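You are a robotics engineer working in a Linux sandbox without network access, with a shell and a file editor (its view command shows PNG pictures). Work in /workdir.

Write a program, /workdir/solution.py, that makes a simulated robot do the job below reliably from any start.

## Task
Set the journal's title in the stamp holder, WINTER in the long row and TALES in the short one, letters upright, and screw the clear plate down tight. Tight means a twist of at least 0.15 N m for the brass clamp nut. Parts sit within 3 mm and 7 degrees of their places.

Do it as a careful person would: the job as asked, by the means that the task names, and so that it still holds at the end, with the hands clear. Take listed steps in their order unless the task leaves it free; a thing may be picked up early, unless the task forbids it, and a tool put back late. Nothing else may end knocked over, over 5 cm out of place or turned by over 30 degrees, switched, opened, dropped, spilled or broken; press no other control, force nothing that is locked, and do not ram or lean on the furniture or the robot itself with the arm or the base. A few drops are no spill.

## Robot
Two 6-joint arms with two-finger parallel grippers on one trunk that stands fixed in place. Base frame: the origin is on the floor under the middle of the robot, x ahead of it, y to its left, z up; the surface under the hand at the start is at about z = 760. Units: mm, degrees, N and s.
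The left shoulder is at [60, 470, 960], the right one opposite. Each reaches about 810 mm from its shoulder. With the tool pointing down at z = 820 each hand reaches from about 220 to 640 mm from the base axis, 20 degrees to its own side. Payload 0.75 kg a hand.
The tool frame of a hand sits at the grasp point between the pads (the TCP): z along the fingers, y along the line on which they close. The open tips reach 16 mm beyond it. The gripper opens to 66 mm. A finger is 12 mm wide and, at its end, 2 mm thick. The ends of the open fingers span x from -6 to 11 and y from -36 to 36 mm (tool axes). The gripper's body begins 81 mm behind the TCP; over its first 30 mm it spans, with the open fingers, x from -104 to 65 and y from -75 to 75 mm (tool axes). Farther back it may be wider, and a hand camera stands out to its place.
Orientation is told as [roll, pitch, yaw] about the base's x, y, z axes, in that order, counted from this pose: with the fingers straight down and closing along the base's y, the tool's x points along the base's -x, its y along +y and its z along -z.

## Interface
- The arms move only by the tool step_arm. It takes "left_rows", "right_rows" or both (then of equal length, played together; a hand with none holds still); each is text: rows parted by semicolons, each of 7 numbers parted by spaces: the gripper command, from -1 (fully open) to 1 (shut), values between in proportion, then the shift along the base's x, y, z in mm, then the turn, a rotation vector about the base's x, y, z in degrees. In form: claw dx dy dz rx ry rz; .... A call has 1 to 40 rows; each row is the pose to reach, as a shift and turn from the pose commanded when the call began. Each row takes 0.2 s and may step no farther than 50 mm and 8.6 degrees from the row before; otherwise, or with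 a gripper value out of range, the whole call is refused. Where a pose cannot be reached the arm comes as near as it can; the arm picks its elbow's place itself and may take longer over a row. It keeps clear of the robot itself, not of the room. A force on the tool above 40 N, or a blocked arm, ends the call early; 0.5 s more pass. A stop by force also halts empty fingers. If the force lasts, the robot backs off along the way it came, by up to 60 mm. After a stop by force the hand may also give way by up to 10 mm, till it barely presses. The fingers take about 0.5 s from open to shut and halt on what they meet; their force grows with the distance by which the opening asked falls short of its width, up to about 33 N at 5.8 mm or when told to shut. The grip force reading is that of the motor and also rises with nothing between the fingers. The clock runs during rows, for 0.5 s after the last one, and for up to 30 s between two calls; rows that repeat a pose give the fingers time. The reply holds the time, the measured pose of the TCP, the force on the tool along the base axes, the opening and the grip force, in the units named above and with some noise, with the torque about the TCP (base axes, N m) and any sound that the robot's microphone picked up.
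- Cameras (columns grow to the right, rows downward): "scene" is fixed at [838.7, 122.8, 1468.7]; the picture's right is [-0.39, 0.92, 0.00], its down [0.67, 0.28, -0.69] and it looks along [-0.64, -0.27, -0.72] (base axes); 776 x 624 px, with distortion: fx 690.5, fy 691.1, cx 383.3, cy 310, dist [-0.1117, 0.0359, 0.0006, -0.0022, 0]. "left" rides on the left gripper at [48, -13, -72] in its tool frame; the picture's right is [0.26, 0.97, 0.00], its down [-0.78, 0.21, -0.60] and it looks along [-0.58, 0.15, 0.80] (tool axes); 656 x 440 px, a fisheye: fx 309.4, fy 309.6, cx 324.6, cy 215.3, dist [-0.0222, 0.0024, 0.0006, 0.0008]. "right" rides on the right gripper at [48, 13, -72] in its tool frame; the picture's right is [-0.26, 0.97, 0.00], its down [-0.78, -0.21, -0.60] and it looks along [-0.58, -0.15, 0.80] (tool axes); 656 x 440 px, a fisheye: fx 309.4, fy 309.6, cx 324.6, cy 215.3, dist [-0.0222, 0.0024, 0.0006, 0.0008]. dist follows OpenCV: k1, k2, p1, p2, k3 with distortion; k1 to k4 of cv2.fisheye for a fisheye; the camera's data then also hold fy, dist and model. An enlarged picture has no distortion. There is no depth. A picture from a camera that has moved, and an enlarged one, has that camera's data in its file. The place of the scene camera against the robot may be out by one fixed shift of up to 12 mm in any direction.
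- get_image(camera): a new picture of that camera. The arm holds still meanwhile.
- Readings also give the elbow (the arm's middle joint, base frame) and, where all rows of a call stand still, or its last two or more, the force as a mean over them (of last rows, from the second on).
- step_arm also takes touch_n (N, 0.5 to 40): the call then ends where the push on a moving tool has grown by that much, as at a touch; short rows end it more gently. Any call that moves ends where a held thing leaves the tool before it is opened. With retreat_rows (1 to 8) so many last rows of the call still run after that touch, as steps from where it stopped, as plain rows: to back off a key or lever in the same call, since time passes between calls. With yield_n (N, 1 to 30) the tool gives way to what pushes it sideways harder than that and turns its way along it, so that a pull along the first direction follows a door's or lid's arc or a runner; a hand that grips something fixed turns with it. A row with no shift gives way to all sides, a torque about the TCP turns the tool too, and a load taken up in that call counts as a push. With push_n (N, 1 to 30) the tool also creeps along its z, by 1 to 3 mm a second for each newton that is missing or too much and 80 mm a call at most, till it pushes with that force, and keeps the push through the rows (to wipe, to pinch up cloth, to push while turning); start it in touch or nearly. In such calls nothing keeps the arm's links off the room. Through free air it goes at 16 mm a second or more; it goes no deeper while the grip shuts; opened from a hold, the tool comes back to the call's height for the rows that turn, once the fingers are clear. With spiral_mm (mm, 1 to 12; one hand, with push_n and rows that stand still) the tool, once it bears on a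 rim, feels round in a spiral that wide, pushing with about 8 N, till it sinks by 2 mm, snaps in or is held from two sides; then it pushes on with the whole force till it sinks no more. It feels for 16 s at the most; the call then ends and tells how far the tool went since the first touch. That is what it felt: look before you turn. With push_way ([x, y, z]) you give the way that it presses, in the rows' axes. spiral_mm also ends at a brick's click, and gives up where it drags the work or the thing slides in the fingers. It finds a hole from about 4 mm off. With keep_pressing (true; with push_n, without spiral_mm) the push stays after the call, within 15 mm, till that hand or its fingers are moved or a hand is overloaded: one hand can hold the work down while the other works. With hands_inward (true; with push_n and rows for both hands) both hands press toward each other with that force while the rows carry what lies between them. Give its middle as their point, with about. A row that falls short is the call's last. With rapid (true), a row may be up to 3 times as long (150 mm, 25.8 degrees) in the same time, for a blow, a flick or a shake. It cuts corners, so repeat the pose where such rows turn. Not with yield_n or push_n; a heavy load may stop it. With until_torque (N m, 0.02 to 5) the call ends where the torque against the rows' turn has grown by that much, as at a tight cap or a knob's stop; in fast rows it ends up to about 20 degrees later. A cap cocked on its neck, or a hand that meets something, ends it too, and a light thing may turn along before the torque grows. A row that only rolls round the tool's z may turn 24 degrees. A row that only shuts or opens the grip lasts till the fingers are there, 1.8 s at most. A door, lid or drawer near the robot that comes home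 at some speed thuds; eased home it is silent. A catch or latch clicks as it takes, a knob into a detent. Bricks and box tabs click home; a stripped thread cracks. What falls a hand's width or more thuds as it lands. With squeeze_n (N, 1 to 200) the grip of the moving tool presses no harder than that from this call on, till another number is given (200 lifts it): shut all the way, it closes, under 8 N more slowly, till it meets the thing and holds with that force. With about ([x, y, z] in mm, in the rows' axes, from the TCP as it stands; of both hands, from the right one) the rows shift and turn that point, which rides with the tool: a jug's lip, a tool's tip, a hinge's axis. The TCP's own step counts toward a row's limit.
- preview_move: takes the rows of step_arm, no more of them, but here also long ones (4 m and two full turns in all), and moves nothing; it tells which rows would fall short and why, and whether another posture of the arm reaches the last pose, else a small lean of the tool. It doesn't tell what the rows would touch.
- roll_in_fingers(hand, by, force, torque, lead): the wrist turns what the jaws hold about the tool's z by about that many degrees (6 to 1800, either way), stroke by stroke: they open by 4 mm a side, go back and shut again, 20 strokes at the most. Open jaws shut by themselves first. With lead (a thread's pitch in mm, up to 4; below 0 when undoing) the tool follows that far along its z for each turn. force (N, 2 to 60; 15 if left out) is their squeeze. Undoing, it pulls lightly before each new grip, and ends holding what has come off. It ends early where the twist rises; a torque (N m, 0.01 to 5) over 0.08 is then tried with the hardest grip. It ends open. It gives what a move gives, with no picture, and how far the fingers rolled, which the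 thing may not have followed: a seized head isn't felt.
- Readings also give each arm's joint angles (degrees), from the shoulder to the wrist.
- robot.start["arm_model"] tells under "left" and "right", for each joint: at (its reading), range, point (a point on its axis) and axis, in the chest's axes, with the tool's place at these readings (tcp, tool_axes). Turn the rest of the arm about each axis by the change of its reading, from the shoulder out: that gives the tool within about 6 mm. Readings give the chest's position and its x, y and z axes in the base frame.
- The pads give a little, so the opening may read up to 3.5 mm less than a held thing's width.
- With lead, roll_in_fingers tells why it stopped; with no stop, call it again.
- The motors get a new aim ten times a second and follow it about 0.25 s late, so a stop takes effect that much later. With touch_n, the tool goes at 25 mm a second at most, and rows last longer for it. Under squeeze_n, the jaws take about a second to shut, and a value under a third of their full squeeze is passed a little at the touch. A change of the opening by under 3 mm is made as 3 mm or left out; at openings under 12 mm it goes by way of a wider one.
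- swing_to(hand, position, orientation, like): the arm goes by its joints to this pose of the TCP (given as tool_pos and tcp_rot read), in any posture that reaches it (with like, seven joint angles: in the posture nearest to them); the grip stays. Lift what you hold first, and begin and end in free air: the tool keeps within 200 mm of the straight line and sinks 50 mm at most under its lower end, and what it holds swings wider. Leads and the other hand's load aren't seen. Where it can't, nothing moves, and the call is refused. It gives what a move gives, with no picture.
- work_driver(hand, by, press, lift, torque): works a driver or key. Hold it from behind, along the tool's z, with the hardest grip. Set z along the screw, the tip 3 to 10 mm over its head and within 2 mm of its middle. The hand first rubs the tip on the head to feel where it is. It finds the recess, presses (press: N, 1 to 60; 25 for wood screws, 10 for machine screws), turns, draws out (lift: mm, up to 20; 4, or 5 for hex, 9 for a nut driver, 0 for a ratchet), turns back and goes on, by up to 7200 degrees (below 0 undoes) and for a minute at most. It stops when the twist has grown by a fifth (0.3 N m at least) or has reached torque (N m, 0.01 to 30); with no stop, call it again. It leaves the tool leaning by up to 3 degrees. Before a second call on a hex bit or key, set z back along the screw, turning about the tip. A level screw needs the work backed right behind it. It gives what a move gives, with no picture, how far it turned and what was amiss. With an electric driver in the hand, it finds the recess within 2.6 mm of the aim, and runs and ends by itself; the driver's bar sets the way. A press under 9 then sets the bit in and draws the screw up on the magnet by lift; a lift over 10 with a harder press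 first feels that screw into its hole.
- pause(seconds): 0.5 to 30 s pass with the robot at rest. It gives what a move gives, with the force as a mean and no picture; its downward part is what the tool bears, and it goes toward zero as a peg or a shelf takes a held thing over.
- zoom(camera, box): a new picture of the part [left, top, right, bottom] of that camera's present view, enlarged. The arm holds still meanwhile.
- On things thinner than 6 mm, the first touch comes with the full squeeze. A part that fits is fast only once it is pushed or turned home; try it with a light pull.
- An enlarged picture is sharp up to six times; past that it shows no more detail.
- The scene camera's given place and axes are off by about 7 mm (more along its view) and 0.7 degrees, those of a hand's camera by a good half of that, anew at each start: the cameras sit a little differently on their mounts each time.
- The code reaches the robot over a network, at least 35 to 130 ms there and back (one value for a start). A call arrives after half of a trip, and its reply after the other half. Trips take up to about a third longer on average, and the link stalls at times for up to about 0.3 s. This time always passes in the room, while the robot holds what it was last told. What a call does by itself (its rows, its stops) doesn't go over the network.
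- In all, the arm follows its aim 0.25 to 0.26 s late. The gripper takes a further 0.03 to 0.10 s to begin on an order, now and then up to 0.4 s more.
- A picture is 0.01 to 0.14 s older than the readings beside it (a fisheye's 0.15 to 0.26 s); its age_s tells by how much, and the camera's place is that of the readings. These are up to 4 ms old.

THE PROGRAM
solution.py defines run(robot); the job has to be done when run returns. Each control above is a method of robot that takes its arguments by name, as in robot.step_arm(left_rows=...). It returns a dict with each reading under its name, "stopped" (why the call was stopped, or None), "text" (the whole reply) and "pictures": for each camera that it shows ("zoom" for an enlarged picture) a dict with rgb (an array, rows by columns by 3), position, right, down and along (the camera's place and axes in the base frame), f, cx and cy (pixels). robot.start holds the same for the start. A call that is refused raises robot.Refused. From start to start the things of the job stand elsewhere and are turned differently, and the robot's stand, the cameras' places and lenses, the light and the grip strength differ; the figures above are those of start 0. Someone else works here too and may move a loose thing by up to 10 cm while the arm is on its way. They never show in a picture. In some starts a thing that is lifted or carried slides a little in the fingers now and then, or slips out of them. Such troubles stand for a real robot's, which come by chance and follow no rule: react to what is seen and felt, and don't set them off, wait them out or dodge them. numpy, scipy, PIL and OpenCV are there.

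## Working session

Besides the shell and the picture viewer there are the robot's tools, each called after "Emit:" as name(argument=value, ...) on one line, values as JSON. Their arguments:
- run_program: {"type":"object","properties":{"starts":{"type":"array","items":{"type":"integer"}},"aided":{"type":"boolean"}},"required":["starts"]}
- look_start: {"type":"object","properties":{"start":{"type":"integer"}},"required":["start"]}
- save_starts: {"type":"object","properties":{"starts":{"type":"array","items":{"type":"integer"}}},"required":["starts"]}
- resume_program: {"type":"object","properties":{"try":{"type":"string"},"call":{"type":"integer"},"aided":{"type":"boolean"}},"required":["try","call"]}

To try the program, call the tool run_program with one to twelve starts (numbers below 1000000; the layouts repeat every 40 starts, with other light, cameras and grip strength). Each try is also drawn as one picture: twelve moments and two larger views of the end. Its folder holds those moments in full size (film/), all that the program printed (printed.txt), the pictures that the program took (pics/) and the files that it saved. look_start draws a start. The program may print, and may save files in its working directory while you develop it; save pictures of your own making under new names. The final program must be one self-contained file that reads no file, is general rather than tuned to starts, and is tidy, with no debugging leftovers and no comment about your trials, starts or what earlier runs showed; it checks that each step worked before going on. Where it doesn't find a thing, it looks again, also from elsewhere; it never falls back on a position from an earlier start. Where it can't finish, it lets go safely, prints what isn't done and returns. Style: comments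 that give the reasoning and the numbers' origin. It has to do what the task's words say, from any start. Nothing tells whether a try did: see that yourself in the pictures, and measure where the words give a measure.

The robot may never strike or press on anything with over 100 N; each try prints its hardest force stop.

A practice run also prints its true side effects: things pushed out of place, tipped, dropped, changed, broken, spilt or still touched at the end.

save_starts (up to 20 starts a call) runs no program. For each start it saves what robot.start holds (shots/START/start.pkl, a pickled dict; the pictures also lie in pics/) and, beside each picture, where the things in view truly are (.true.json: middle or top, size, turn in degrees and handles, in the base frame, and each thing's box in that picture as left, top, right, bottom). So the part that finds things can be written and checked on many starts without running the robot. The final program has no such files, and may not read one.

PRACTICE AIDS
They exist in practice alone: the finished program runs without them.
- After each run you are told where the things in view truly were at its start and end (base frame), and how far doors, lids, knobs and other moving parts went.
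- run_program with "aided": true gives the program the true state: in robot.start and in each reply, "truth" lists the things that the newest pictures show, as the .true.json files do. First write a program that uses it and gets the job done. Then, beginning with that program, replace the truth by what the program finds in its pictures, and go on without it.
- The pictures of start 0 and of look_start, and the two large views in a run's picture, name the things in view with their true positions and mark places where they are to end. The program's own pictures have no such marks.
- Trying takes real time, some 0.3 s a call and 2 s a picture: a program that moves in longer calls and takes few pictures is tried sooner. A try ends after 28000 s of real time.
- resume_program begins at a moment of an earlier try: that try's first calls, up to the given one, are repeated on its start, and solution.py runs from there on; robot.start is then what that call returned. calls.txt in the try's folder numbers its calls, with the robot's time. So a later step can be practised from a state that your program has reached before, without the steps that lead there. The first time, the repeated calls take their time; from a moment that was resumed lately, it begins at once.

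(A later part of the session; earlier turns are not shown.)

View /workdir/dev/p.png

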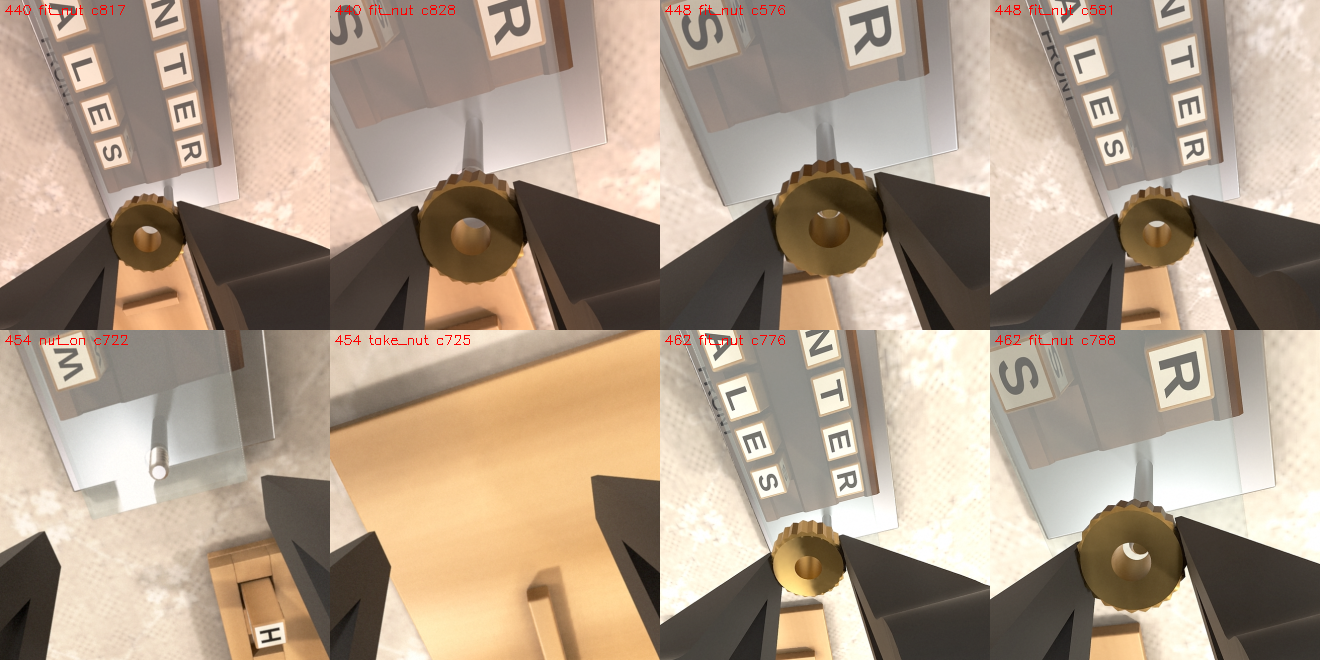

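```bash
cd /workdir; ls; wc solution.py; cmp solution.py dev/solution_044.py && echo same; sed -n 1,260p solution.py
```

```text
dev
pics
runs
shots
solution.py
src
start0
  2060  13158 101204 solution.py
same
"""Set WINTER / TALES in the stamp holder and screw the clear plate down.

The arms' readings are out by several degrees, so both arms first calibrate
themselves on pictures of the table. From then on everything is measured with
the hand cameras, right before it is touched. Lengths are in mm, angles in
degrees, and a pose is a 4 x 4 matrix in the base frame.
"""
import contextlib
import copy
import functools
import itertools

import cv2
import numpy as np
from scipy.optimize import least_squares
from scipy.spatial import KDTree
from scipy.spatial.transform import Rotation

TABLE = 760.0                       # height of the table, from the task


class Trouble(Exception):
    """A step did not work out; the message says what was seen or felt."""


# ---------------------------------------------------------------- geometry

def turn(vector):
    return Rotation.from_rotvec(np.radians(vector)).as_matrix()


def turn_of(rotation):
    return np.degrees(Rotation.from_matrix(rotation).as_rotvec())


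def about(axis, angle):
    """Rotation about the x (0), y (1) or z (2) axis."""
    i, j = (axis + 1) % 3, (axis + 2) % 3
    rotation = np.eye(3)
    rotation[i, i] = rotation[j, j] = np.cos(np.radians(angle))
    rotation[j, i] = np.sin(np.radians(angle))
    rotation[i, j] = -rotation[j, i]
    return rotation


def pose(position=(0, 0, 0), rotation=np.eye(3)):
    matrix = np.eye(4)
    matrix[:3, :3], matrix[:3, 3] = rotation, position
    return matrix


def flat(x, y, z, yaw):
    return pose((x, y, z), about(2, yaw))


def raised(frame, height):
    return pose((0, 0, height)) @ frame


def inverse(frame):
    return pose(-frame[:3, :3].T @ frame[:3, 3], frame[:3, :3].T)


def at(frame, points):
    return np.asarray(points, float) @ frame[:3, :3].T + frame[:3, 3]


def length(vector):
    return np.linalg.norm(vector, axis=-1)


def unit(vector):
    return vector / (length(vector)[..., None] + 1e-12)


def angle_of(y, x):
    return np.degrees(np.arctan2(y, x))


def arc_of(cosine):
    return np.degrees(np.arccos(np.clip(cosine, -1, 1)))


def yaw_of(frame):
    return angle_of(frame[1, 0], frame[0, 0])


def wrapped(angle, period=360):
    return (angle + period / 2) % period - period / 2


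def apart(a, b):
    """Distance of two poses, as seen from above."""
    return length(a[:2, 3] - b[:2, 3])


def corners(xs, ys, zs):
    return np.array(list(itertools.product(xs, ys, zs)), float)


# ---------------------------------------------------------------- pictures

# Channels of a picture. The colour ones are log ratios, so that shadows and
# exposure drop out and a colour cast is a mere offset. Against the table, wood
# reads 0.5 in WARM, the stamps' rubber 0.8 in RED and brass 0.3 in YELLOW. TINT is
# RED smoothed and amplified, so that the clear plate takes 0.3 and more off it.
LIGHT, WARM, RED, YELLOW, TINT = range(5)


def sample(image, pixels, outside=0):
    grid = pixels.reshape(-1, pixels.shape[-2], 2).astype(np.float32)
    values = cv2.remap(image, grid, None, cv2.INTER_LINEAR,
                       borderMode=cv2.BORDER_CONSTANT, borderValue=outside)
    return values.reshape(pixels.shape[:-1])


def disc(radius):
    return cv2.getStructuringElement(cv2.MORPH_ELLIPSE, (2 * int(radius) + 1,) * 2)


@functools.lru_cache(maxsize=4)
def channels_of(view):
    # The offset of 12 grey levels keeps grain in dark parts out of the ratios.
    r, g, b = cv2.split(cv2.GaussianBlur(view.rgb.astype(np.float32), (0, 0), 0.8) + 12)
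    warm, red = np.log(r / b), np.log(r / g)
    # Wood is 2.2 times as WARM as it is RED, so it drops out of YELLOW.
    return (r + g + b) / 3, warm, red, warm - 2.2 * red, 4 * cv2.GaussianBlur(red, (0, 0), 2)


class View:
    """An enlarged (so undistorted) hand picture and the place of its camera."""

    channels = property(channels_of)

    def __init__(self, picture, arm):
        self.rgb, self.f = picture["rgb"], picture["f"]
        self.centre = np.array([picture["cx"], picture["cy"]])
        self.arm, self.joints, self.width = arm, arm.joints, arm.width
        self.place()

    def place(self, tool=None):
        """Takes the camera's place from the arm's present calibration."""
        self.tool = self.arm.tool_at(self.joints) if tool is None else tool
        self.camera = self.tool @ self.arm.mount
        self.eye = self.camera[:3, 3]
        self.hidden = self.mask([at(self.tool, part) for part in finger_hulls(self.width)], 3)

    def unmasked(self):
        """The same view, for a held thing, which may lie in front of the fingers."""
        view = copy.copy(self)
        view.hidden = np.zeros_like(self.hidden)
        return view

    def depth(self, points):
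        return (points - self.eye) @ self.camera[:3, 2]

    def pixels(self, points):
        local = (points - self.eye) @ self.camera[:3, :3]
        return self.centre + self.f * local[..., :2] / np.maximum(local[..., 2:], 1)

    def rays(self, pixels):
        """Lines of sight in the camera's own axes."""
        slope = (np.asarray(pixels, float) - self.centre) / self.f
        return np.concatenate([slope, np.ones_like(slope[..., :1])], -1)

    def on_level(self, pixels, height):
        return meet_level(self.camera, self.rays(pixels), height)

    def shows(self, points):
        return sample(self.hidden, self.pixels(points), 1) == 0

    def values(self, channel, points):
        return sample(self.channels[channel], self.pixels(points))

    def blobs(self, mask, least):
        """The pixels (column, row) of each connected part of a mask outside the fingers."""
        _, parts, stats, _ = cv2.connectedComponentsWithStats(np.uint8(mask & (self.hidden == 0)))
        return [np.argwhere(parts[y:y + h, x:x + w] == part)[:, ::-1] + (x, y)
                for part, (x, y, w, h, area) in enumerate(stats) if part and area >= least]

    def mask(self, bodies, grow=0):
        """The pixels covered by convex bodies, each given by its corners."""
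        mask = np.zeros(self.rgb.shape[:2], np.uint8)
        for points in bodies:
            sixteenths = np.clip(self.pixels(points) * 16, -2e5, 2e5).round().astype(np.int32)
            cv2.fillConvexPoly(mask, cv2.convexHull(sixteenths), 1, cv2.LINE_8, 4)
        return cv2.dilate(mask, disc(grow))


def meet_level(camera, rays, height):
    rays = rays @ camera[:3, :3].T
    return camera[:3, 3] + rays * (height - camera[2, 3]) / np.minimum(rays[..., 2:], -0.05)


def level_grid(middle, half, step, height):
    """Points of a level square; x runs along the columns and y along the rows."""
    steps = np.arange(-half, half + step / 2, step)
    return np.stack(np.broadcast_arrays(middle[0] + steps, middle[1] + steps[:, None], height), -1)


# An edge model is a table of sample points on an object. Its columns: the point,
# the edge's direction, the side on which the channel is higher (zeros: either
# side), the channel.

def edge(start, end, higher, channel, step=1.5, trim=1.0):
    start, end = np.asarray(start, float), np.asarray(end, float)
    span, along = length(end - start), unit(end - start)
    count = int(max(0, span - 2 * trim) / step) + 1
    stations = np.linspace(trim, span - trim, count) if count > 1 else np.array([span / 2])
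    return np.c_[start + stations[:, None] * along, np.tile(np.r_[along, higher, channel], (count, 1))]


def outline(view, frame, body, channel, sign=1, step=1.5):
    """The silhouette of a convex body; sign tells if the channel is higher inside."""
    hull = cv2.convexHull(view.pixels(at(frame, body)).astype(np.float32), returnPoints=False)[:, 0]
    eye, rows = at(inverse(frame), view.eye), []
    for a, b in zip(body[hull], body[np.roll(hull, 1)]):
        inward = unit(np.cross(a - eye, b - eye))
        inward *= np.sign(inward @ (body.mean(0) - eye))
        rows.append(edge(a, b, sign * inward, channel, step, trim=min(1, length(a - b) / 2)))
    return np.vstack(rows)


def project_edges(view, frame, edges):
    """Pixels of the sample points, and their normals toward the higher side."""
    pixels = view.pixels(at(frame, edges[:, :3]))
    along, higher = (view.pixels(at(frame, edges[:, :3] + 0.1 * edges[:, i:i + 3])) - pixels
                     for i in (3, 6))
    normals = unit(along)[:, ::-1] * (1, -1)
    return pixels, normals * np.where(np.sum(higher * normals, 1) < 0, -1, 1)[:, None]


def find_edges(view, frame, edges, reach, hidden):
    """Looks along each normal, up to reach pixels, for the step in the channel.

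    Returns the steps' pixels, the normals, weights (0 where there is no step),
    and which points are in view at all.
    """
    pixels, normals = project_edges(view, frame, edges)
    shifts = np.arange(-reach - 2, reach + 3)
    across = pixels[:, None] + normals[:, None] * shifts[:, None]
    profiles = np.zeros(across.shape[:2], np.float32)
    for channel in np.unique(edges[:, 9]).astype(int):
        rows = edges[:, 9] == channel
        beside = 1.5 * normals[rows, None, ::-1] * (1, -1)
        values = sum(sample(view.channels[channel], across[rows] + k * beside) for k in (-1, 0, 1)) / 3
        profiles[rows] = values / (values.mean(1, keepdims=True) + 1) if channel == LIGHT else values
    slopes = profiles[:, 2:] - profiles[:, :-2]
    slopes = np.where(edges[:, 6:9].any(1)[:, None], slopes, abs(slopes))
    blind = cv2.dilate(sample(hidden, across, 1), np.ones((1, 5), np.uint8))[:, 2:-2] > 0
    before, middle, after = slopes[:, :-2], slopes[:, 1:-1], slopes[:, 2:]
    # 0.04 is about three times the grain's share in a slope.
    peaks = (middle >= before) & (middle > after) & (middle > 0.04) & ~blind
    merit = peaks * np.sqrt(abs(middle)) * np.exp(-0.7 * (shifts[2:-2] / reach) ** 2)
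    best = np.arange(len(edges)), merit.argmax(1)
    a, b, c = before[best], middle[best], after[best]
    shift = best[1] - reach + peaks[best] * 0.5 * (a - c) / np.minimum(a - 2 * b + c, -1e-6)
    seen = ~blind[:, reach] & (view.depth(at(frame, edges[:, :3])) > 15)
    return pixels + normals * shift[:, None], normals, seen * peaks[best] * np.clip(b / 0.16, 0, 1), seen
```

```bash
cd /workdir; sed -n 260,800p solution.py
```

```text
def fit(views, frame, model, slack, reaches, covers=()):
    """Moves a pose till the model's edges lie on those in the views.

    model(view, pose) gives the edges, slack how far each of the three shifts and
    three turns (object axes) may be expected to go, reaches the search ranges in
    mm, one per round, and covers any bodies that hide part of the object.
    Returns the pose, the share of edge points that fit, and their number.
    """
    start, stiffness = frame, 1 / np.square(slack)
    hiddens = [view.hidden | view.mask(covers, 2) for view in views]
    for reach in reaches:
        sightings = []
        for view, hidden in zip(views, hiddens):
            edges = model(view, frame)
            pixels = max(2, round(reach * view.f / length(frame[:3, 3] - view.eye)))
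            sightings.append((view, edges[:, :3], pixels, *find_edges(view, frame, edges, pixels, hidden)))
        for iteration in range(4):
            back = inverse(frame) @ start
            matrix, pull = np.diag(stiffness), stiffness * np.r_[back[:3, 3], turn_of(back[:3, :3])]
            fitting = visible = 0
            for view, points, pixels, targets, normals, weights, seen in sightings:
                local = at(inverse(view.camera) @ frame, points)
                misses = np.sum((targets - view.pixels(at(frame, points))) * normals, 1)
                slopes = np.c_[normals, -np.sum(normals * local[:, :2], 1) / local[:, 2]]
                slopes = slopes * view.f / local[:, 2:] @ view.camera[:3, :3].T @ frame[:3, :3]
                slopes = np.c_[slopes, np.radians(np.cross(points, slopes))]
                trust = 0.5 * weights / (1 + (misses / max(0.7, pixels / (2 + iteration))) ** 2) ** 2
                matrix, pull = matrix + slopes.T * trust @ slopes, pull + slopes.T @ (trust * misses)
                fitting, visible = fitting + np.sum((weights > 0) & (abs(misses) < 1.6)), visible + seen.sum()
            change = np.linalg.solve(matrix, pull)
            frame = frame @ pose(change[:3], turn(change[3:]))
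    return frame, fitting / max(visible, 1), fitting


def plan_view(views, middle, half, step, height):
    """The views merged into one picture from above, of things at that height.

    Returns its grid of points, its LIGHT, WARM and RED (0 on the table),
    and where anything was seen. The steepest view of a spot counts most.
    """
    grid = level_grid(middle, half, step, height)
    maps, weights = np.zeros((3, *grid.shape[:2])), np.zeros(grid.shape[:2])
    for view in views:
        weight = view.shows(grid) * (view.depth(grid) > 15) * unit(view.eye - grid)[..., 2] ** 20
        light = np.log(np.maximum(view.values(LIGHT, grid), 12) / np.percentile(view.channels[LIGHT], 80))
        maps += weight * np.array([light] + [view.values(channel, grid) - view.arm.cast[channel]
                                             for channel in (WARM, RED)])
        weights += weight
    return grid, (maps / np.maximum(weights, 1e-12)).astype(np.float32), weights > 1e-4


def best_match(grid, maps, pattern, half, yaws, method=cv2.TM_CCOEFF_NORMED):
    """Where a pattern correlates best with maps from above, as (pose, correlation).

    pattern(x, y) gives one array per map, for points up to half from its middle.
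    """
    step = grid[0, 1, 0] - grid[0, 0, 0]
    margin = round(half / step)
    patch = level_grid((0, 0), margin * step, step, 0.0)
    padded = [np.pad(values, margin) for values in maps]
    # A faint chequer gives blank parts a defined (and low) correlation.
    padded = [np.float32(values + 0.02 * (np.indices(values.shape).sum(0) % 2)) for values in padded]
    best = None, -1
    for yaw in yaws:
        x, y, _ = np.moveaxis(patch @ about(2, yaw), -1, 0)
        scores = np.mean([cv2.matchTemplate(values, np.float32(template), method)
                          for values, template in zip(padded, pattern(x, y))], 0)
        place = np.unravel_index(scores.argmax(), scores.shape)
        if scores[place] > best[1]:
            best = flat(*grid[place], yaw), scores[place]
    return best


def within(x, y, half_x, half_y):
    return (abs(x) < half_x) & (abs(y) < half_y)


# ---------------------------------------------------------------- stamps

# A stamp is 14 x 14 x 42 mm. Its frame is in the middle of the label on its top,
# x to the letter's right, y to its head.
STAMP = corners((-7, 7), (-7, 7), (-42, 0))
WOOD = corners((-7, 7), (-7, 7), (-38, 0))
RUBBER = corners((-6, 6), (-6, 6), (-42, -38))
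LABEL = 6.1                         # half the label's width, measured
UPRIGHT = (3, 3, 20, 0.1, 0.1, 20)  # slack in fitting a label that lies level
TURNABLE = "HINOS"                  # letters that read the same upside down
# Outlines of the printed letters, traced in steps of 0.104 mm; a hole follows "|".
GLYPHS = {
    "A": "-40,-41 -24,-41 -17,-20 16,-20 24,-41 40,-41 9,41 -10,41 | -13,-7 12,-7 0,30",
    "D": "-35,41 -35,-41 0,-41 14,-38 24,-32 33,-21 38,-2 36,14 30,27 21,35 10,40 | -19,28 "
         "2,28 13,24 20,14 22,1 20,-12 14,-22 4,-28 -19,-28",
    "E": "-31,41 -31,-41 34,-41 34,-28 -15,-28 -15,-6 28,-6 28,7 -15,7 -15,28 31,28 31,41",
    "H": "-34,41 -34,-41 -18,-41 -18,-6 18,-6 18,-41 34,-41 34,41 18,41 18,8 -18,8 -18,41",
    "I": "-9,41 -9,-41 8,-41 8,41",
    "L": "-28,41 -28,-41 32,-41 32,-28 -12,-28 -12,41",
    "N": "-35,41 -35,-41 -21,-41 -21,22 15,-41 34,-41 34,41 20,41 20,-22 -16,41",
    "O": "0,40 -16,37 -29,29 -37,16 -39,0 -36,-17 -28,-30 -16,-37 0,-40 15,-37 28,-29 36,-16 "
         "39,0 36,16 28,29 15,37 | 0,28 12,25 20,15 23,0 20,-15 12,-25 0,-28 -13,-25 -21,-15 "
         "-24,0 -21,15 -13,25",
    "P": "-32,41 -32,-41 -16,-41 -16,-12 7,-12 20,-8 30,-1 35,14 32,28 23,37 8,41 | -16,28 "
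         "5,28 14,26 18,15 15,5 6,1 -16,1",
    "R": "-35,41 -35,-41 -20,-41 -20,-10 2,-10 19,-41 37,-41 17,-7 29,1 35,16 31,31 21,38 8,41 "
         "| -20,28 6,28 15,25 19,16 16,7 7,3 -20,3",
    "S": "-24,35 -30,28 -32,16 -29,7 -19,0 13,-9 18,-15 17,-24 6,-30 -11,-28 -20,-18 -35,-20 "
         "-27,-34 -11,-41 10,-41 22,-36 30,-29 34,-18 30,-5 20,3 -12,12 -17,19 -12,28 0,30 "
         "10,28 16,20 31,23 25,35 12,41 -8,41",
    "T": "-35,41 -35,28 -9,28 -9,-41 8,-41 8,28 34,28 34,41",
    "W": "-42,31 -26,-32 -12,-32 0,16 11,-32 25,-32 42,31 31,31 18,-17 6,31 -6,31 -19,-17 "
         "-31,31",
}


def ring(points, sign, channel, step):
    """Edges round a level loop about the origin; sign tells if the channel is higher inside."""
    return np.vstack([edge(a, b, -sign * unit((a + b) * (1, 1, 0)), channel, step, min(0.6, length(a - b) / 2))
                      for a, b in zip(points, np.roll(points, -1, 0))])


def ink_loops(letter):
    return [0.104 * np.array([point.split(",") + [0] for point in loop.split()], float)
            for loop in GLYPHS[letter].split("|")]


def label_picture(letter):
    """Paper (1) and ink (0), at 16 pixels a millimetre."""
    sixteenths = [((loop[:, :2] * 16 + 159.5) * 16).round().astype(np.int32) for loop in ink_loops(letter)]
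    picture = cv2.fillPoly(np.ones((320, 320), np.float32), sixteenths, 0, cv2.LINE_8, 4)
    return cv2.GaussianBlur(picture, (0, 0), 4)


def label_border(view, frame):
    """Colour tells paper from wood in any light, but is blurred: it serves only from close by."""
    close = view.f / length(frame[:3, 3] - view.eye) > 5.5
    return BORDERS[WARM if close else LIGHT]


SQUARE = np.array([(-1.0, -1, 0), (1, -1, 0), (1, 1, 0), (-1, 1, 0)])
BORDERS = {LIGHT: ring(LABEL * SQUARE, 1, LIGHT, 0.5), WARM: ring(LABEL * SQUARE, -1, WARM, 0.5)}
LABEL_PICTURES = {letter: label_picture(letter) for letter in GLYPHS}
LABEL_GRID = level_grid((0, 0), 5.2, 0.4, 0.0)


def printed(letter, points):
    return sample(LABEL_PICTURES[letter], points[..., :2] * 16 + 159.5)


@functools.cache
def ink_edges(letter):
    rows = []
    for loop in ink_loops(letter):
        for a, b in zip(loop, np.roll(loop, -1, 0)):
            side = unit(np.cross(b - a, (0, 0, 1)))
            on_paper = printed(letter, np.array([[(a + b) / 2 + 0.3 * side]]))[0, 0] > 0.5
            rows.append(edge(a, b, side if on_paper else -side, LIGHT, 0.5, min(0.5, length(a - b) / 2)))
    return np.vstack(rows)


def normalised(values):
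    values = values.ravel() - values.mean()
    return values / (length(values) + 1e-9)


def ink_moments(points):
    """The ink's middle, and its size as a share of a typical letter's (3.2 mm rms)."""
    middle = points.mean(0)
    return middle, np.sqrt(np.mean(length(points - middle) ** 2)) / 3.2


def letter_bank():
    """Every letter at every sixth degree, centred and scaled by its ink."""
    keys, patterns, fine = [], [], level_grid((0, 0), 5, 0.1, 0.0)
    for letter in GLYPHS:
        middle, size = ink_moments(fine[printed(letter, fine) < 0.5])
        for yaw in range(0, 360, 6):
            keys.append((yaw, middle, size))
            patterns.append(normalised(printed(letter, middle + size * LABEL_GRID @ about(2, yaw))))
    return keys, np.array(patterns)


BANK_KEYS, BANK_PATTERNS = letter_bank()
SQUARE_KEYS = list(itertools.product(GLYPHS, range(0, 360, 90)))
SQUARE_PATTERNS = np.array([normalised(printed(letter, LABEL_GRID @ about(2, yaw)))
                            for letter, yaw in SQUARE_KEYS])


def ink_map(view, distance):
    """Brightness as a share of that round about (strokes are under 3.5 mm wide): no shadows."""
    light = view.channels[LIGHT]
    return light / cv2.morphologyEx(light, cv2.MORPH_CLOSE, disc(1.75 * view.f / distance))


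def read_square(view, ink, frame):
    """What a label at that pose shows, as (likeness, letter, the letter's turn on it)."""
    scores = SQUARE_PATTERNS @ normalised(sample(ink, view.pixels(at(frame, LABEL_GRID))))
    return scores.max(), *SQUARE_KEYS[scores.argmax()]


def refined(view, letter, frame):
    """In glare the wood's edge may pass for the label's, which puts a stamp 10 mm too high.
    So the ink is fitted first, and the border only from close to where it then has to be."""
    whole = np.vstack([ink_edges(letter), label_border(view, frame)])
    frame, _, _ = fit([view], frame, lambda view, frame: ink_edges(letter), UPRIGHT, (0.8, 0.8, 0.4))
    frame, _, _ = fit([view], frame, lambda view, frame: whole, UPRIGHT, [0.3])
    return flat(*frame[:3, 3], yaw_of(frame))


def standing_stamps(view):
    """The upright stamps in a view, as (letter, pose, merit). A label's size gives its height."""
    height, found = TABLE + 46, []
    ink = ink_map(view, view.eye[2] - height)
    for pixels in view.blobs(ink < 0.62, 20):
        middle, size = ink_moments(view.on_level(pixels, height))
        # Beyond a slant of 42 degrees a label on a stamp's side would pass for its top.
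        if not 0.6 < size < 1.5 or arc_of(unit(view.eye - middle)[2]) > 42:
            continue
        scores = BANK_PATTERNS @ normalised(sample(ink, view.pixels(middle + size * LABEL_GRID)))
        for index in np.argsort(-scores)[:8]:
            if scores[index] < 0.65:
                break
            yaw, glyph_middle, glyph_size = BANK_KEYS[index]
            guess = flat(*view.eye + (middle - view.eye) * glyph_size / size, yaw) @ pose(-glyph_middle)
            frame, share, count = fit([view], guess, label_border, UPRIGHT, (0.8, 0.8, 0.4))
            likeness, letter, turned = read_square(view, ink, frame)
            # True readings have a likeness of 0.9 and more.
            if likeness > 0.85 and share > 0.7 and count > 65:
                frame = refined(view, letter, frame @ flat(0, 0, 0, turned))
                # A stamp stands on the table (42), the rack (58) or something between.
                if 35 < frame[2, 3] - TABLE < 64:
                    found.append((letter, frame, count))
                break
    return found


def lying(x, y, z, yaw):
    """The pose of a stamp that lies with its middle there and its top toward the yaw."""
    return flat(x, y, z, yaw) @ pose((21, 0, 0), about(1, 90))


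def is_lying(frame):
    return frame[2, 2] < 0.5


def middle_of(frame):
    return at(frame, (0, 0, -21))


def lying_edges(view, frame):
    return np.vstack([outline(view, frame, np.vstack([WOOD, RUBBER]), WARM, step=1.2),
                      outline(view, frame, RUBBER, RED, step=1.2)])


def lying_stamps(view, standing):
    """The stamps on their side in a view, as (None, pose, merit): each has a red end."""
    found, covers = [], [at(frame, STAMP) for frame in standing]
    scale = view.f / (view.eye[2] - TABLE)
    red = (view.channels[RED] > view.arm.cast[RED] + 0.55) & (view.mask(covers, 2.5 * scale) == 0)
    for pixels in view.blobs(red, 6 * scale ** 2):
        foot, size = ink_moments(view.on_level(pixels, TABLE + 10))
        if size > 2.5 or length(foot - view.eye) > 330:
            continue
        best = None, 0, 0
        for yaw in range(0, 360, 15):
            guess = lying(*foot[:2], TABLE + 7, yaw) @ pose((0, 0, 19))
            # Only where the body would lie on something of wood's colour.
            if np.median(view.values(WARM, at(guess, corners([-7], (-4, 0, 4), (-34, -27, -20))))) \
                    > view.arm.cast[WARM] + 0.25:
                best = max(best, fit([view], guess, lying_edges, (8, 6, 6, 12, 0.1, 0.1),
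                                     (4, 3, 1.5, 0.6), covers), key=lambda result: result[2])
        frame, share, count = best
        if share > 0.6 and count > 60 and 2 < middle_of(frame)[2] - TABLE < 38:
            found.append((None, lying(*middle_of(frame), angle_of(frame[1, 2], frame[0, 2])), count))
    return found


def held_stamp(view, expected):
    """The pose of the stamp in the fingers, by its label, or None.

    Between the pads it can only slide in their plane and swing about their line.
    """
    view, ink = view.unmasked(), ink_map(view, length(expected[:3, 3] - view.eye))
    pinch = view.tool @ pose(PINCH)
    slack = np.r_[3, 3, 3, 1 + 15 * abs(view.tool[:3, 1] @ expected[:3, :3])]

    def likeness(frame):
        return read_square(view, ink, frame)[0]

    def misfit(frame):
        edges = label_border(view, frame)
        targets, normals, weights, _ = find_edges(view, frame, edges, 3, view.hidden)
        misses = np.sum((targets - view.pixels(at(frame, edges[:, :3]))) * normals, 1)
        return np.mean(np.where(weights > 0, np.minimum(abs(misses), 1.5), 1.5))

    def doubt(frame):
        # A square looks nearly the same under two swings, and so does the label on the stamp's
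        # side; but the true pose fits to 0.1 pixel if seen well, and large swings are rare.
        # In glare the wood's edge may pass for the label's, which puts it 1 mm into a pad.
        swing = length(turn_of(expected[:3, :3].T @ frame[:3, :3]))
        aside = abs(pinch[:3, 1] @ (frame[:3, 3] - pinch[:3, 3]))
        return misfit(frame) - 2 * likeness(frame) + 0.008 * swing + 0.4 * aside

    guesses = [max((pinch @ pose((x, 0, z), about(1, swing)) @ inverse(pinch) @ expected
                    for x in range(-9, 10) for z in range(-9, 13, 3)), key=likeness)
               for swing in range(-36, 37, 9)]
    frame = min((fit([view], guess, label_border, slack, (1.0, 0.6, 0.3))[0] for guess in [expected] + guesses),
                key=doubt)
    return frame if misfit(frame) < 0.7 and likeness(frame) > 0.85 else None


# ---------------------------------------------------------------- the holder

# The holder's frame lies on the table under its middle, x in reading direction and
# y toward the long row, at the back. All sizes are measured on its pictures.
PITCH, ROW, POCKET = 17.1, 18.0, 7.3       # pocket spacing, rows' offset, half a pocket
FLOOR, RAILS, STUD_TOP = 8.0, 26.0, 67.5
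STUD_X = 75.2
TYPE_HIGH, PLATE_HIGH, NUT_HIGH = 50.0, 56.0, 70.0     # tops of the parts in their places
TITLE = [(letter, (index - (len(word) - 1) / 2) * PITCH, y)
         for word, y in (("WINTER", ROW), ("TALES", -ROW)) for index, letter in enumerate(word)]
BY_CHANCE = 3                       # so many stamps of a row of the rack have the title's spacing
STUDS = [corners((x - 3, x + 3), (-3, 3), (6, STUD_TOP)) for x in (-STUD_X, STUD_X)]
HOLDER = [corners((-95, 95), (-45, 45), (0, 8)), corners((-62, 62), (-34, 34), (0, RAILS))] + STUDS


def holder_creases():
    """Edges of the chamfers round the pockets; the channel column numbers their kinds."""
    rows = []
    for kind, (y, z) in enumerate([(34, 24.5), (32.5, 26), (26.8, 26), (25.3, 24.5), (10.7, 24.5), (9.2, 26)]):
        for side in (0, 1):
            line = (-1) ** side * y
            rows.append(edge((-60, line, z), (60, line, z), (0, 1, 0), 2 * kind + side, 3))
    for kind, (x, z) in enumerate([(POCKET, 23.5), (-POCKET, 23.5), (8.5, 24.7), (-8.5, 24.7)]):
        for _, middle, y in TITLE:
            rows.append(edge((middle + x, y - 6, z), (middle + x, y + 6, z), (1, 0, 0), 12 + kind, 2))
    for kind, (x, z) in enumerate([(62, 23.5), (-62, 23.5), (60.8, 24.7), (-60.8, 24.7)]):
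        for y in (ROW, -ROW):
            rows.append(edge((x, y - 6, z), (x, y + 6, z), (1, 0, 0), 16 + kind, 1))
    return np.vstack(rows)


CREASES = holder_creases()


def holder_pattern(x, y):
    """Dark pockets in a brown block on a grey base."""
    block, base = within(x, y, 62, 34), within(x, y, 95, 45)
    pockets = sum(within(x - px, y - py, POCKET, POCKET) for _, px, py in TITLE)
    return -0.3 * base - 0.4 * block - 0.6 * pockets, 0.5 * block - 0.15 * base


def spot_holder(views, middle, half):
    grid, maps, _ = plan_view(views, middle, half, 2.0, TABLE + RAILS - 4)
    frame, score = best_match(grid, maps[:2], holder_pattern, 100, range(0, 360, 4))
    return raised(frame, 4 - RAILS), score


def holder_under(stamps):
    """The holder's pose if more of the stamps stand as in the title than may by chance, else None."""
    def pairs(frame):
        return [((x, y, TYPE_HIGH), stamp.frame[:3, 3]) for letter, x, y in TITLE for stamp in stamps
                if stamp.letter == letter and apart(frame @ pose((x, y, 0)), stamp.frame) < 7]

    best = max((pairs(stamp.frame @ flat(0, 0, 0, yaw) @ pose((-x, -y, -TYPE_HIGH)))
                for stamp, (letter, x, y), yaw in itertools.product(stamps, TITLE, (0, 180))
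                if stamp.letter == letter), key=len, default=[])
    if len(best) <= BY_CHANCE:
        return None
    places, seen = np.array(best).swapaxes(0, 1)
    (x, y, _), (u, v, _) = (places - places.mean(0)).T, (seen - seen.mean(0)).T
    yaw = angle_of(x @ v - y @ u, x @ u + y @ v)
    return flat(*seen.mean(0)[:2], TABLE + TYPE_HIGH, yaw) @ pose(-places.mean(0))


def is_covered(views, frame):
    """Whether the plate is on: the brown rail between the rows is 0.2 in RED, under the plate -0.05."""
    rail = at(frame, corners(range(-48, 49, 4), (-3, 0, 3), [RAILS]))[None]
    stamps = [at(frame, STAMP + (x, y, TYPE_HIGH)) for _, x, y in TITLE]
    reds = [[1]]
    for view in views:
        shown = sample(view.hidden | view.mask(stamps), view.pixels(rail), 1) == 0
        reds.append(view.values(RED, rail)[shown] - view.arm.cast[RED])
    return np.median(np.concatenate(reds)) < 0.05


def best_move(score, reach, heights):
    """The move (x, y, z, yaw) of up to reach mm that scores highest; z only if heights is set."""
    def best(move, *spans):
        return max((move + step for step in np.array(list(itertools.product(*spans)))), key=score)

    shifts, move = np.arange(-reach, reach + 0.1, 0.5), np.zeros(4)
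    for _ in range(2):
        move = best(move, [0], shifts, [0], 0.7 * shifts)
        move = best(move, shifts, shifts, [0], [0])
    for step in (0.4, 0.4, 0.2, 0.2, 0.1, 0.1):
        near = np.array([-step, 0, step])
        move = best(move, near, near, 2 * near if heights else [0], near)
    return move


def fit_holder(views, frame, reach, title, covers):
    """Refines the holder's pose by its creases and by the part of the title that is set.

    Returns the pose, or None if the holder is not there.
    """
    bodies = [at(frame, stud) for stud in STUDS] + [at(frame, STAMP + (x, y, TYPE_HIGH)) for _, x, y in title]
    crease_sights, label_sights, grid = [], [], LABEL_GRID[::2, ::2]
    for view in views:
        hidden = view.hidden | view.mask(covers)
        pixels, normals = project_edges(view, frame, CREASES)
        shown = sample(cv2.dilate(hidden | view.mask(bodies), disc(8)), pixels[None], 1)[0] == 0
        if shown.any():
            crease_sights.append((view, np.log(view.channels[LIGHT]), CREASES[shown], normals[shown]))
        for letter, x, y in title:
            points = grid + (x, y, TYPE_HIGH)
            if not sample(hidden, view.pixels(at(frame, points)), 1).any():
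                label_sights.append((view, points, normalised(printed(letter, grid))))

    def contrast(moved):
        # Which side of a crease is brighter depends on the light, but is the same for
        # all creases of one kind. So slopes are summed by kind before their sign is dropped.
        total = 0
        for view, light, creases, normals in crease_sights:
            pixels = view.pixels(at(moved, creases[:, :3]))
            after, before = sample(light, np.array([pixels + normals, pixels - normals]))
            total += abs(np.bincount(creases[:, 9].astype(int), np.clip(after - before, -0.15, 0.15))).sum()
        return total / max(sum(len(sight[2]) for sight in crease_sights), 1)

    def likeness(moved):
        return sum(pattern @ normalised(view.values(LIGHT, at(moved, points)))
                   for view, points, pattern in label_sights) / max(len(label_sights), 2)

    def score(move):
        return 10 * contrast(frame @ flat(*move)) + likeness(frame @ flat(*move))

    found = frame @ flat(*best_move(score, reach, len(views) > 1))
    # In place the contrast is about 0.1 and the likeness 0.9.
    return found if contrast(found) > 0.06 or likeness(found) > 0.7 else None


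# ---------------------------------------------------------------- rack, plate and nuts

# Each has its frame in the middle of its top, x along its length. Sizes as measured.
RACK = corners((-88, 88), (-66, 66), (-16, 0))
PLATE = corners((-90, 90), (-27, 27), (-6, 0))
CIRCLE = np.array([about(2, angle)[:, 0] for angle in range(0, 360, 10)])
NUT_THICK, LEAD = 14.0, 1.0         # the nut's height, and the pitch of its thread
NUT, NUT_HEAD, NUT_HUB = (np.vstack([radius * CIRCLE - (0, 0, depth) for depth in depths]) for radius, *depths
                          in [(11.7, 0, NUT_THICK), (12, 0.5, 9.7), (6, 9.7, NUT_THICK)])
TOP_BORE, HUB_BORE = ring(4.3 * CIRCLE, 0, LIGHT, 1), ring(3.3 * CIRCLE - (0, 0, NUT_THICK), 0, LIGHT, 1)
NUT_TOP = np.vstack([TOP_BORE, ring(11.8 * CIRCLE - (0, 0, 1), 1, YELLOW, 3)])


def find_rack(views, stamps):
    """The wooden slab round which most stamps stand."""
    middle = np.median([frame[:3, 3] for frame in stamps], 0)
    grid, maps, _ = plan_view(views, middle, 180, 2.0, TABLE + 16)
    frame, _ = best_match(grid, [np.clip(maps[WARM], 0, 0.35)], lambda x, y: [within(x, y, 88, 66)],
                          104, range(0, 180, 3))
    frame, share, _ = fit(views, frame, lambda view, frame: outline(view, frame, RACK, WARM, step=3),
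                          (4, 4, 0.1, 0.01, 0.01, 3), (5, 3, 1.5), [at(stamp, STAMP) for stamp in stamps])
    return frame if share > 0.5 else None


def plate_edges(view, frame):
    return outline(view, frame, PLATE, TINT, -1, 2)


def find_plate(views):
    """The plate, on the ribs of its board or flat on the table, by the step in tint round it."""
    def pattern(x, y):
        return np.gradient(cv2.GaussianBlur(np.float32(~within(x, y, 90, 27)), (0, 0), 0.8))

    fits = []
    for height in (TABLE + 19, TABLE + 3):
        grid, maps, _ = plan_view(views, (400, -300), 330, 2.0, height)
        # Stronger steps count no more than the plate's own, of 0.03 a cell.
        slopes = np.clip(np.gradient(maps[RED]), -0.03, 0.03)
        frame, _ = best_match(grid, slopes, pattern, 96, range(0, 180, 2), cv2.TM_CCORR)
        fits.append(fit(views, raised(frame, 3), plate_edges, (4, 4, 4, 0.1, 0.1, 3), (5, 3, 1.5, 0.7)))
    frame, share, _ = max(fits, key=lambda result: result[1])
    return frame if share > 0.5 else None


def held_plate(view, expected):
    """The pose of the plate in the fingers, or None: against a glaring table it is not to be seen.

    Between the pads it can only slide in their plane and swing about their line.
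    """
    def model(view, frame):
        return np.vstack([outline(view, frame, PLATE, channel, -1, 2) for channel in (TINT, LIGHT)])

    pinch = view.tool @ pose(PINCH)
    guesses = [pinch @ pose((x, 0, z), about(1, swing)) @ inverse(pinch) @ expected
               for x in (0, -6, 6, -12, 12) for z in (0, 4) for swing in (0, -5, 5, -10, 10)]
    fits = [fit([view], guess, model, (4, 0.7, 2, 0.5, 3, 0.7), (4, 2, 1, 0.7)) for guess in guesses]
    frame, share, _ = max(fits, key=lambda result: result[2])
    return frame if share > 0.6 else None


def nut_pose(middle, yaw, tilt):
    """The pose of a nut by the middle of its head; tilt is 90 on its rim and 180 upside down."""
    return pose(middle, about(2, yaw) @ about(1, tilt)) @ pose((0, 0, 5))


def nut_top(view, frame):
    """The bore and the knurled rim of the top, which show even between the fingers."""
    return NUT_TOP


def nut_outline(view, frame):
    """The silhouette of head and hub, and the end of the bore that faces the camera."""
    facing = unit(at(inverse(frame), view.eye))[2]
    rows = [] if abs(facing) < 0.4 else [TOP_BORE if facing > 0 else HUB_BORE]
    for part, other in ((NUT_HEAD, NUT_HUB), (NUT_HUB, NUT_HEAD)):
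        edges = outline(view, frame, part, YELLOW, step=2)
        covered = sample(view.mask([at(frame, other)], 3), view.pixels(at(frame, edges[None, :, :3])))
        rows.append(edges[covered[0] == 0])
    return np.vstack(rows)


def brass(view):
    """The pixels that show brass; the white gleams on a nut's facets are bridged."""
    scale = view.f / (view.eye[2] - TABLE)
    yellow = cv2.GaussianBlur(view.channels[YELLOW], (0, 0), 0.7 * scale) > view.arm.cast[YELLOW] + 0.2
    return cv2.morphologyEx(np.uint8(yellow), cv2.MORPH_CLOSE, disc(2 * scale)) > 0


def brass_in(view):
    """Roughly where the things of brass in a view are, as (None, pose, merit)."""
    found = []
    for pixels in view.blobs(brass(view), 150 * (view.f / (view.eye[2] - TABLE)) ** 2):
        # A nut fills most of the disc of its spread. Its size, 2.7 in truth, tells its distance.
        if len(pixels) > np.pi * pixels.var(0).sum():
            middle, size = ink_moments(view.on_level(pixels, TABLE + 9))
            found.append((None, pose(view.eye + (middle - view.eye) * min(2.7 / size, 1)), len(pixels)))
    return found


def brass_round(view, frame):
```

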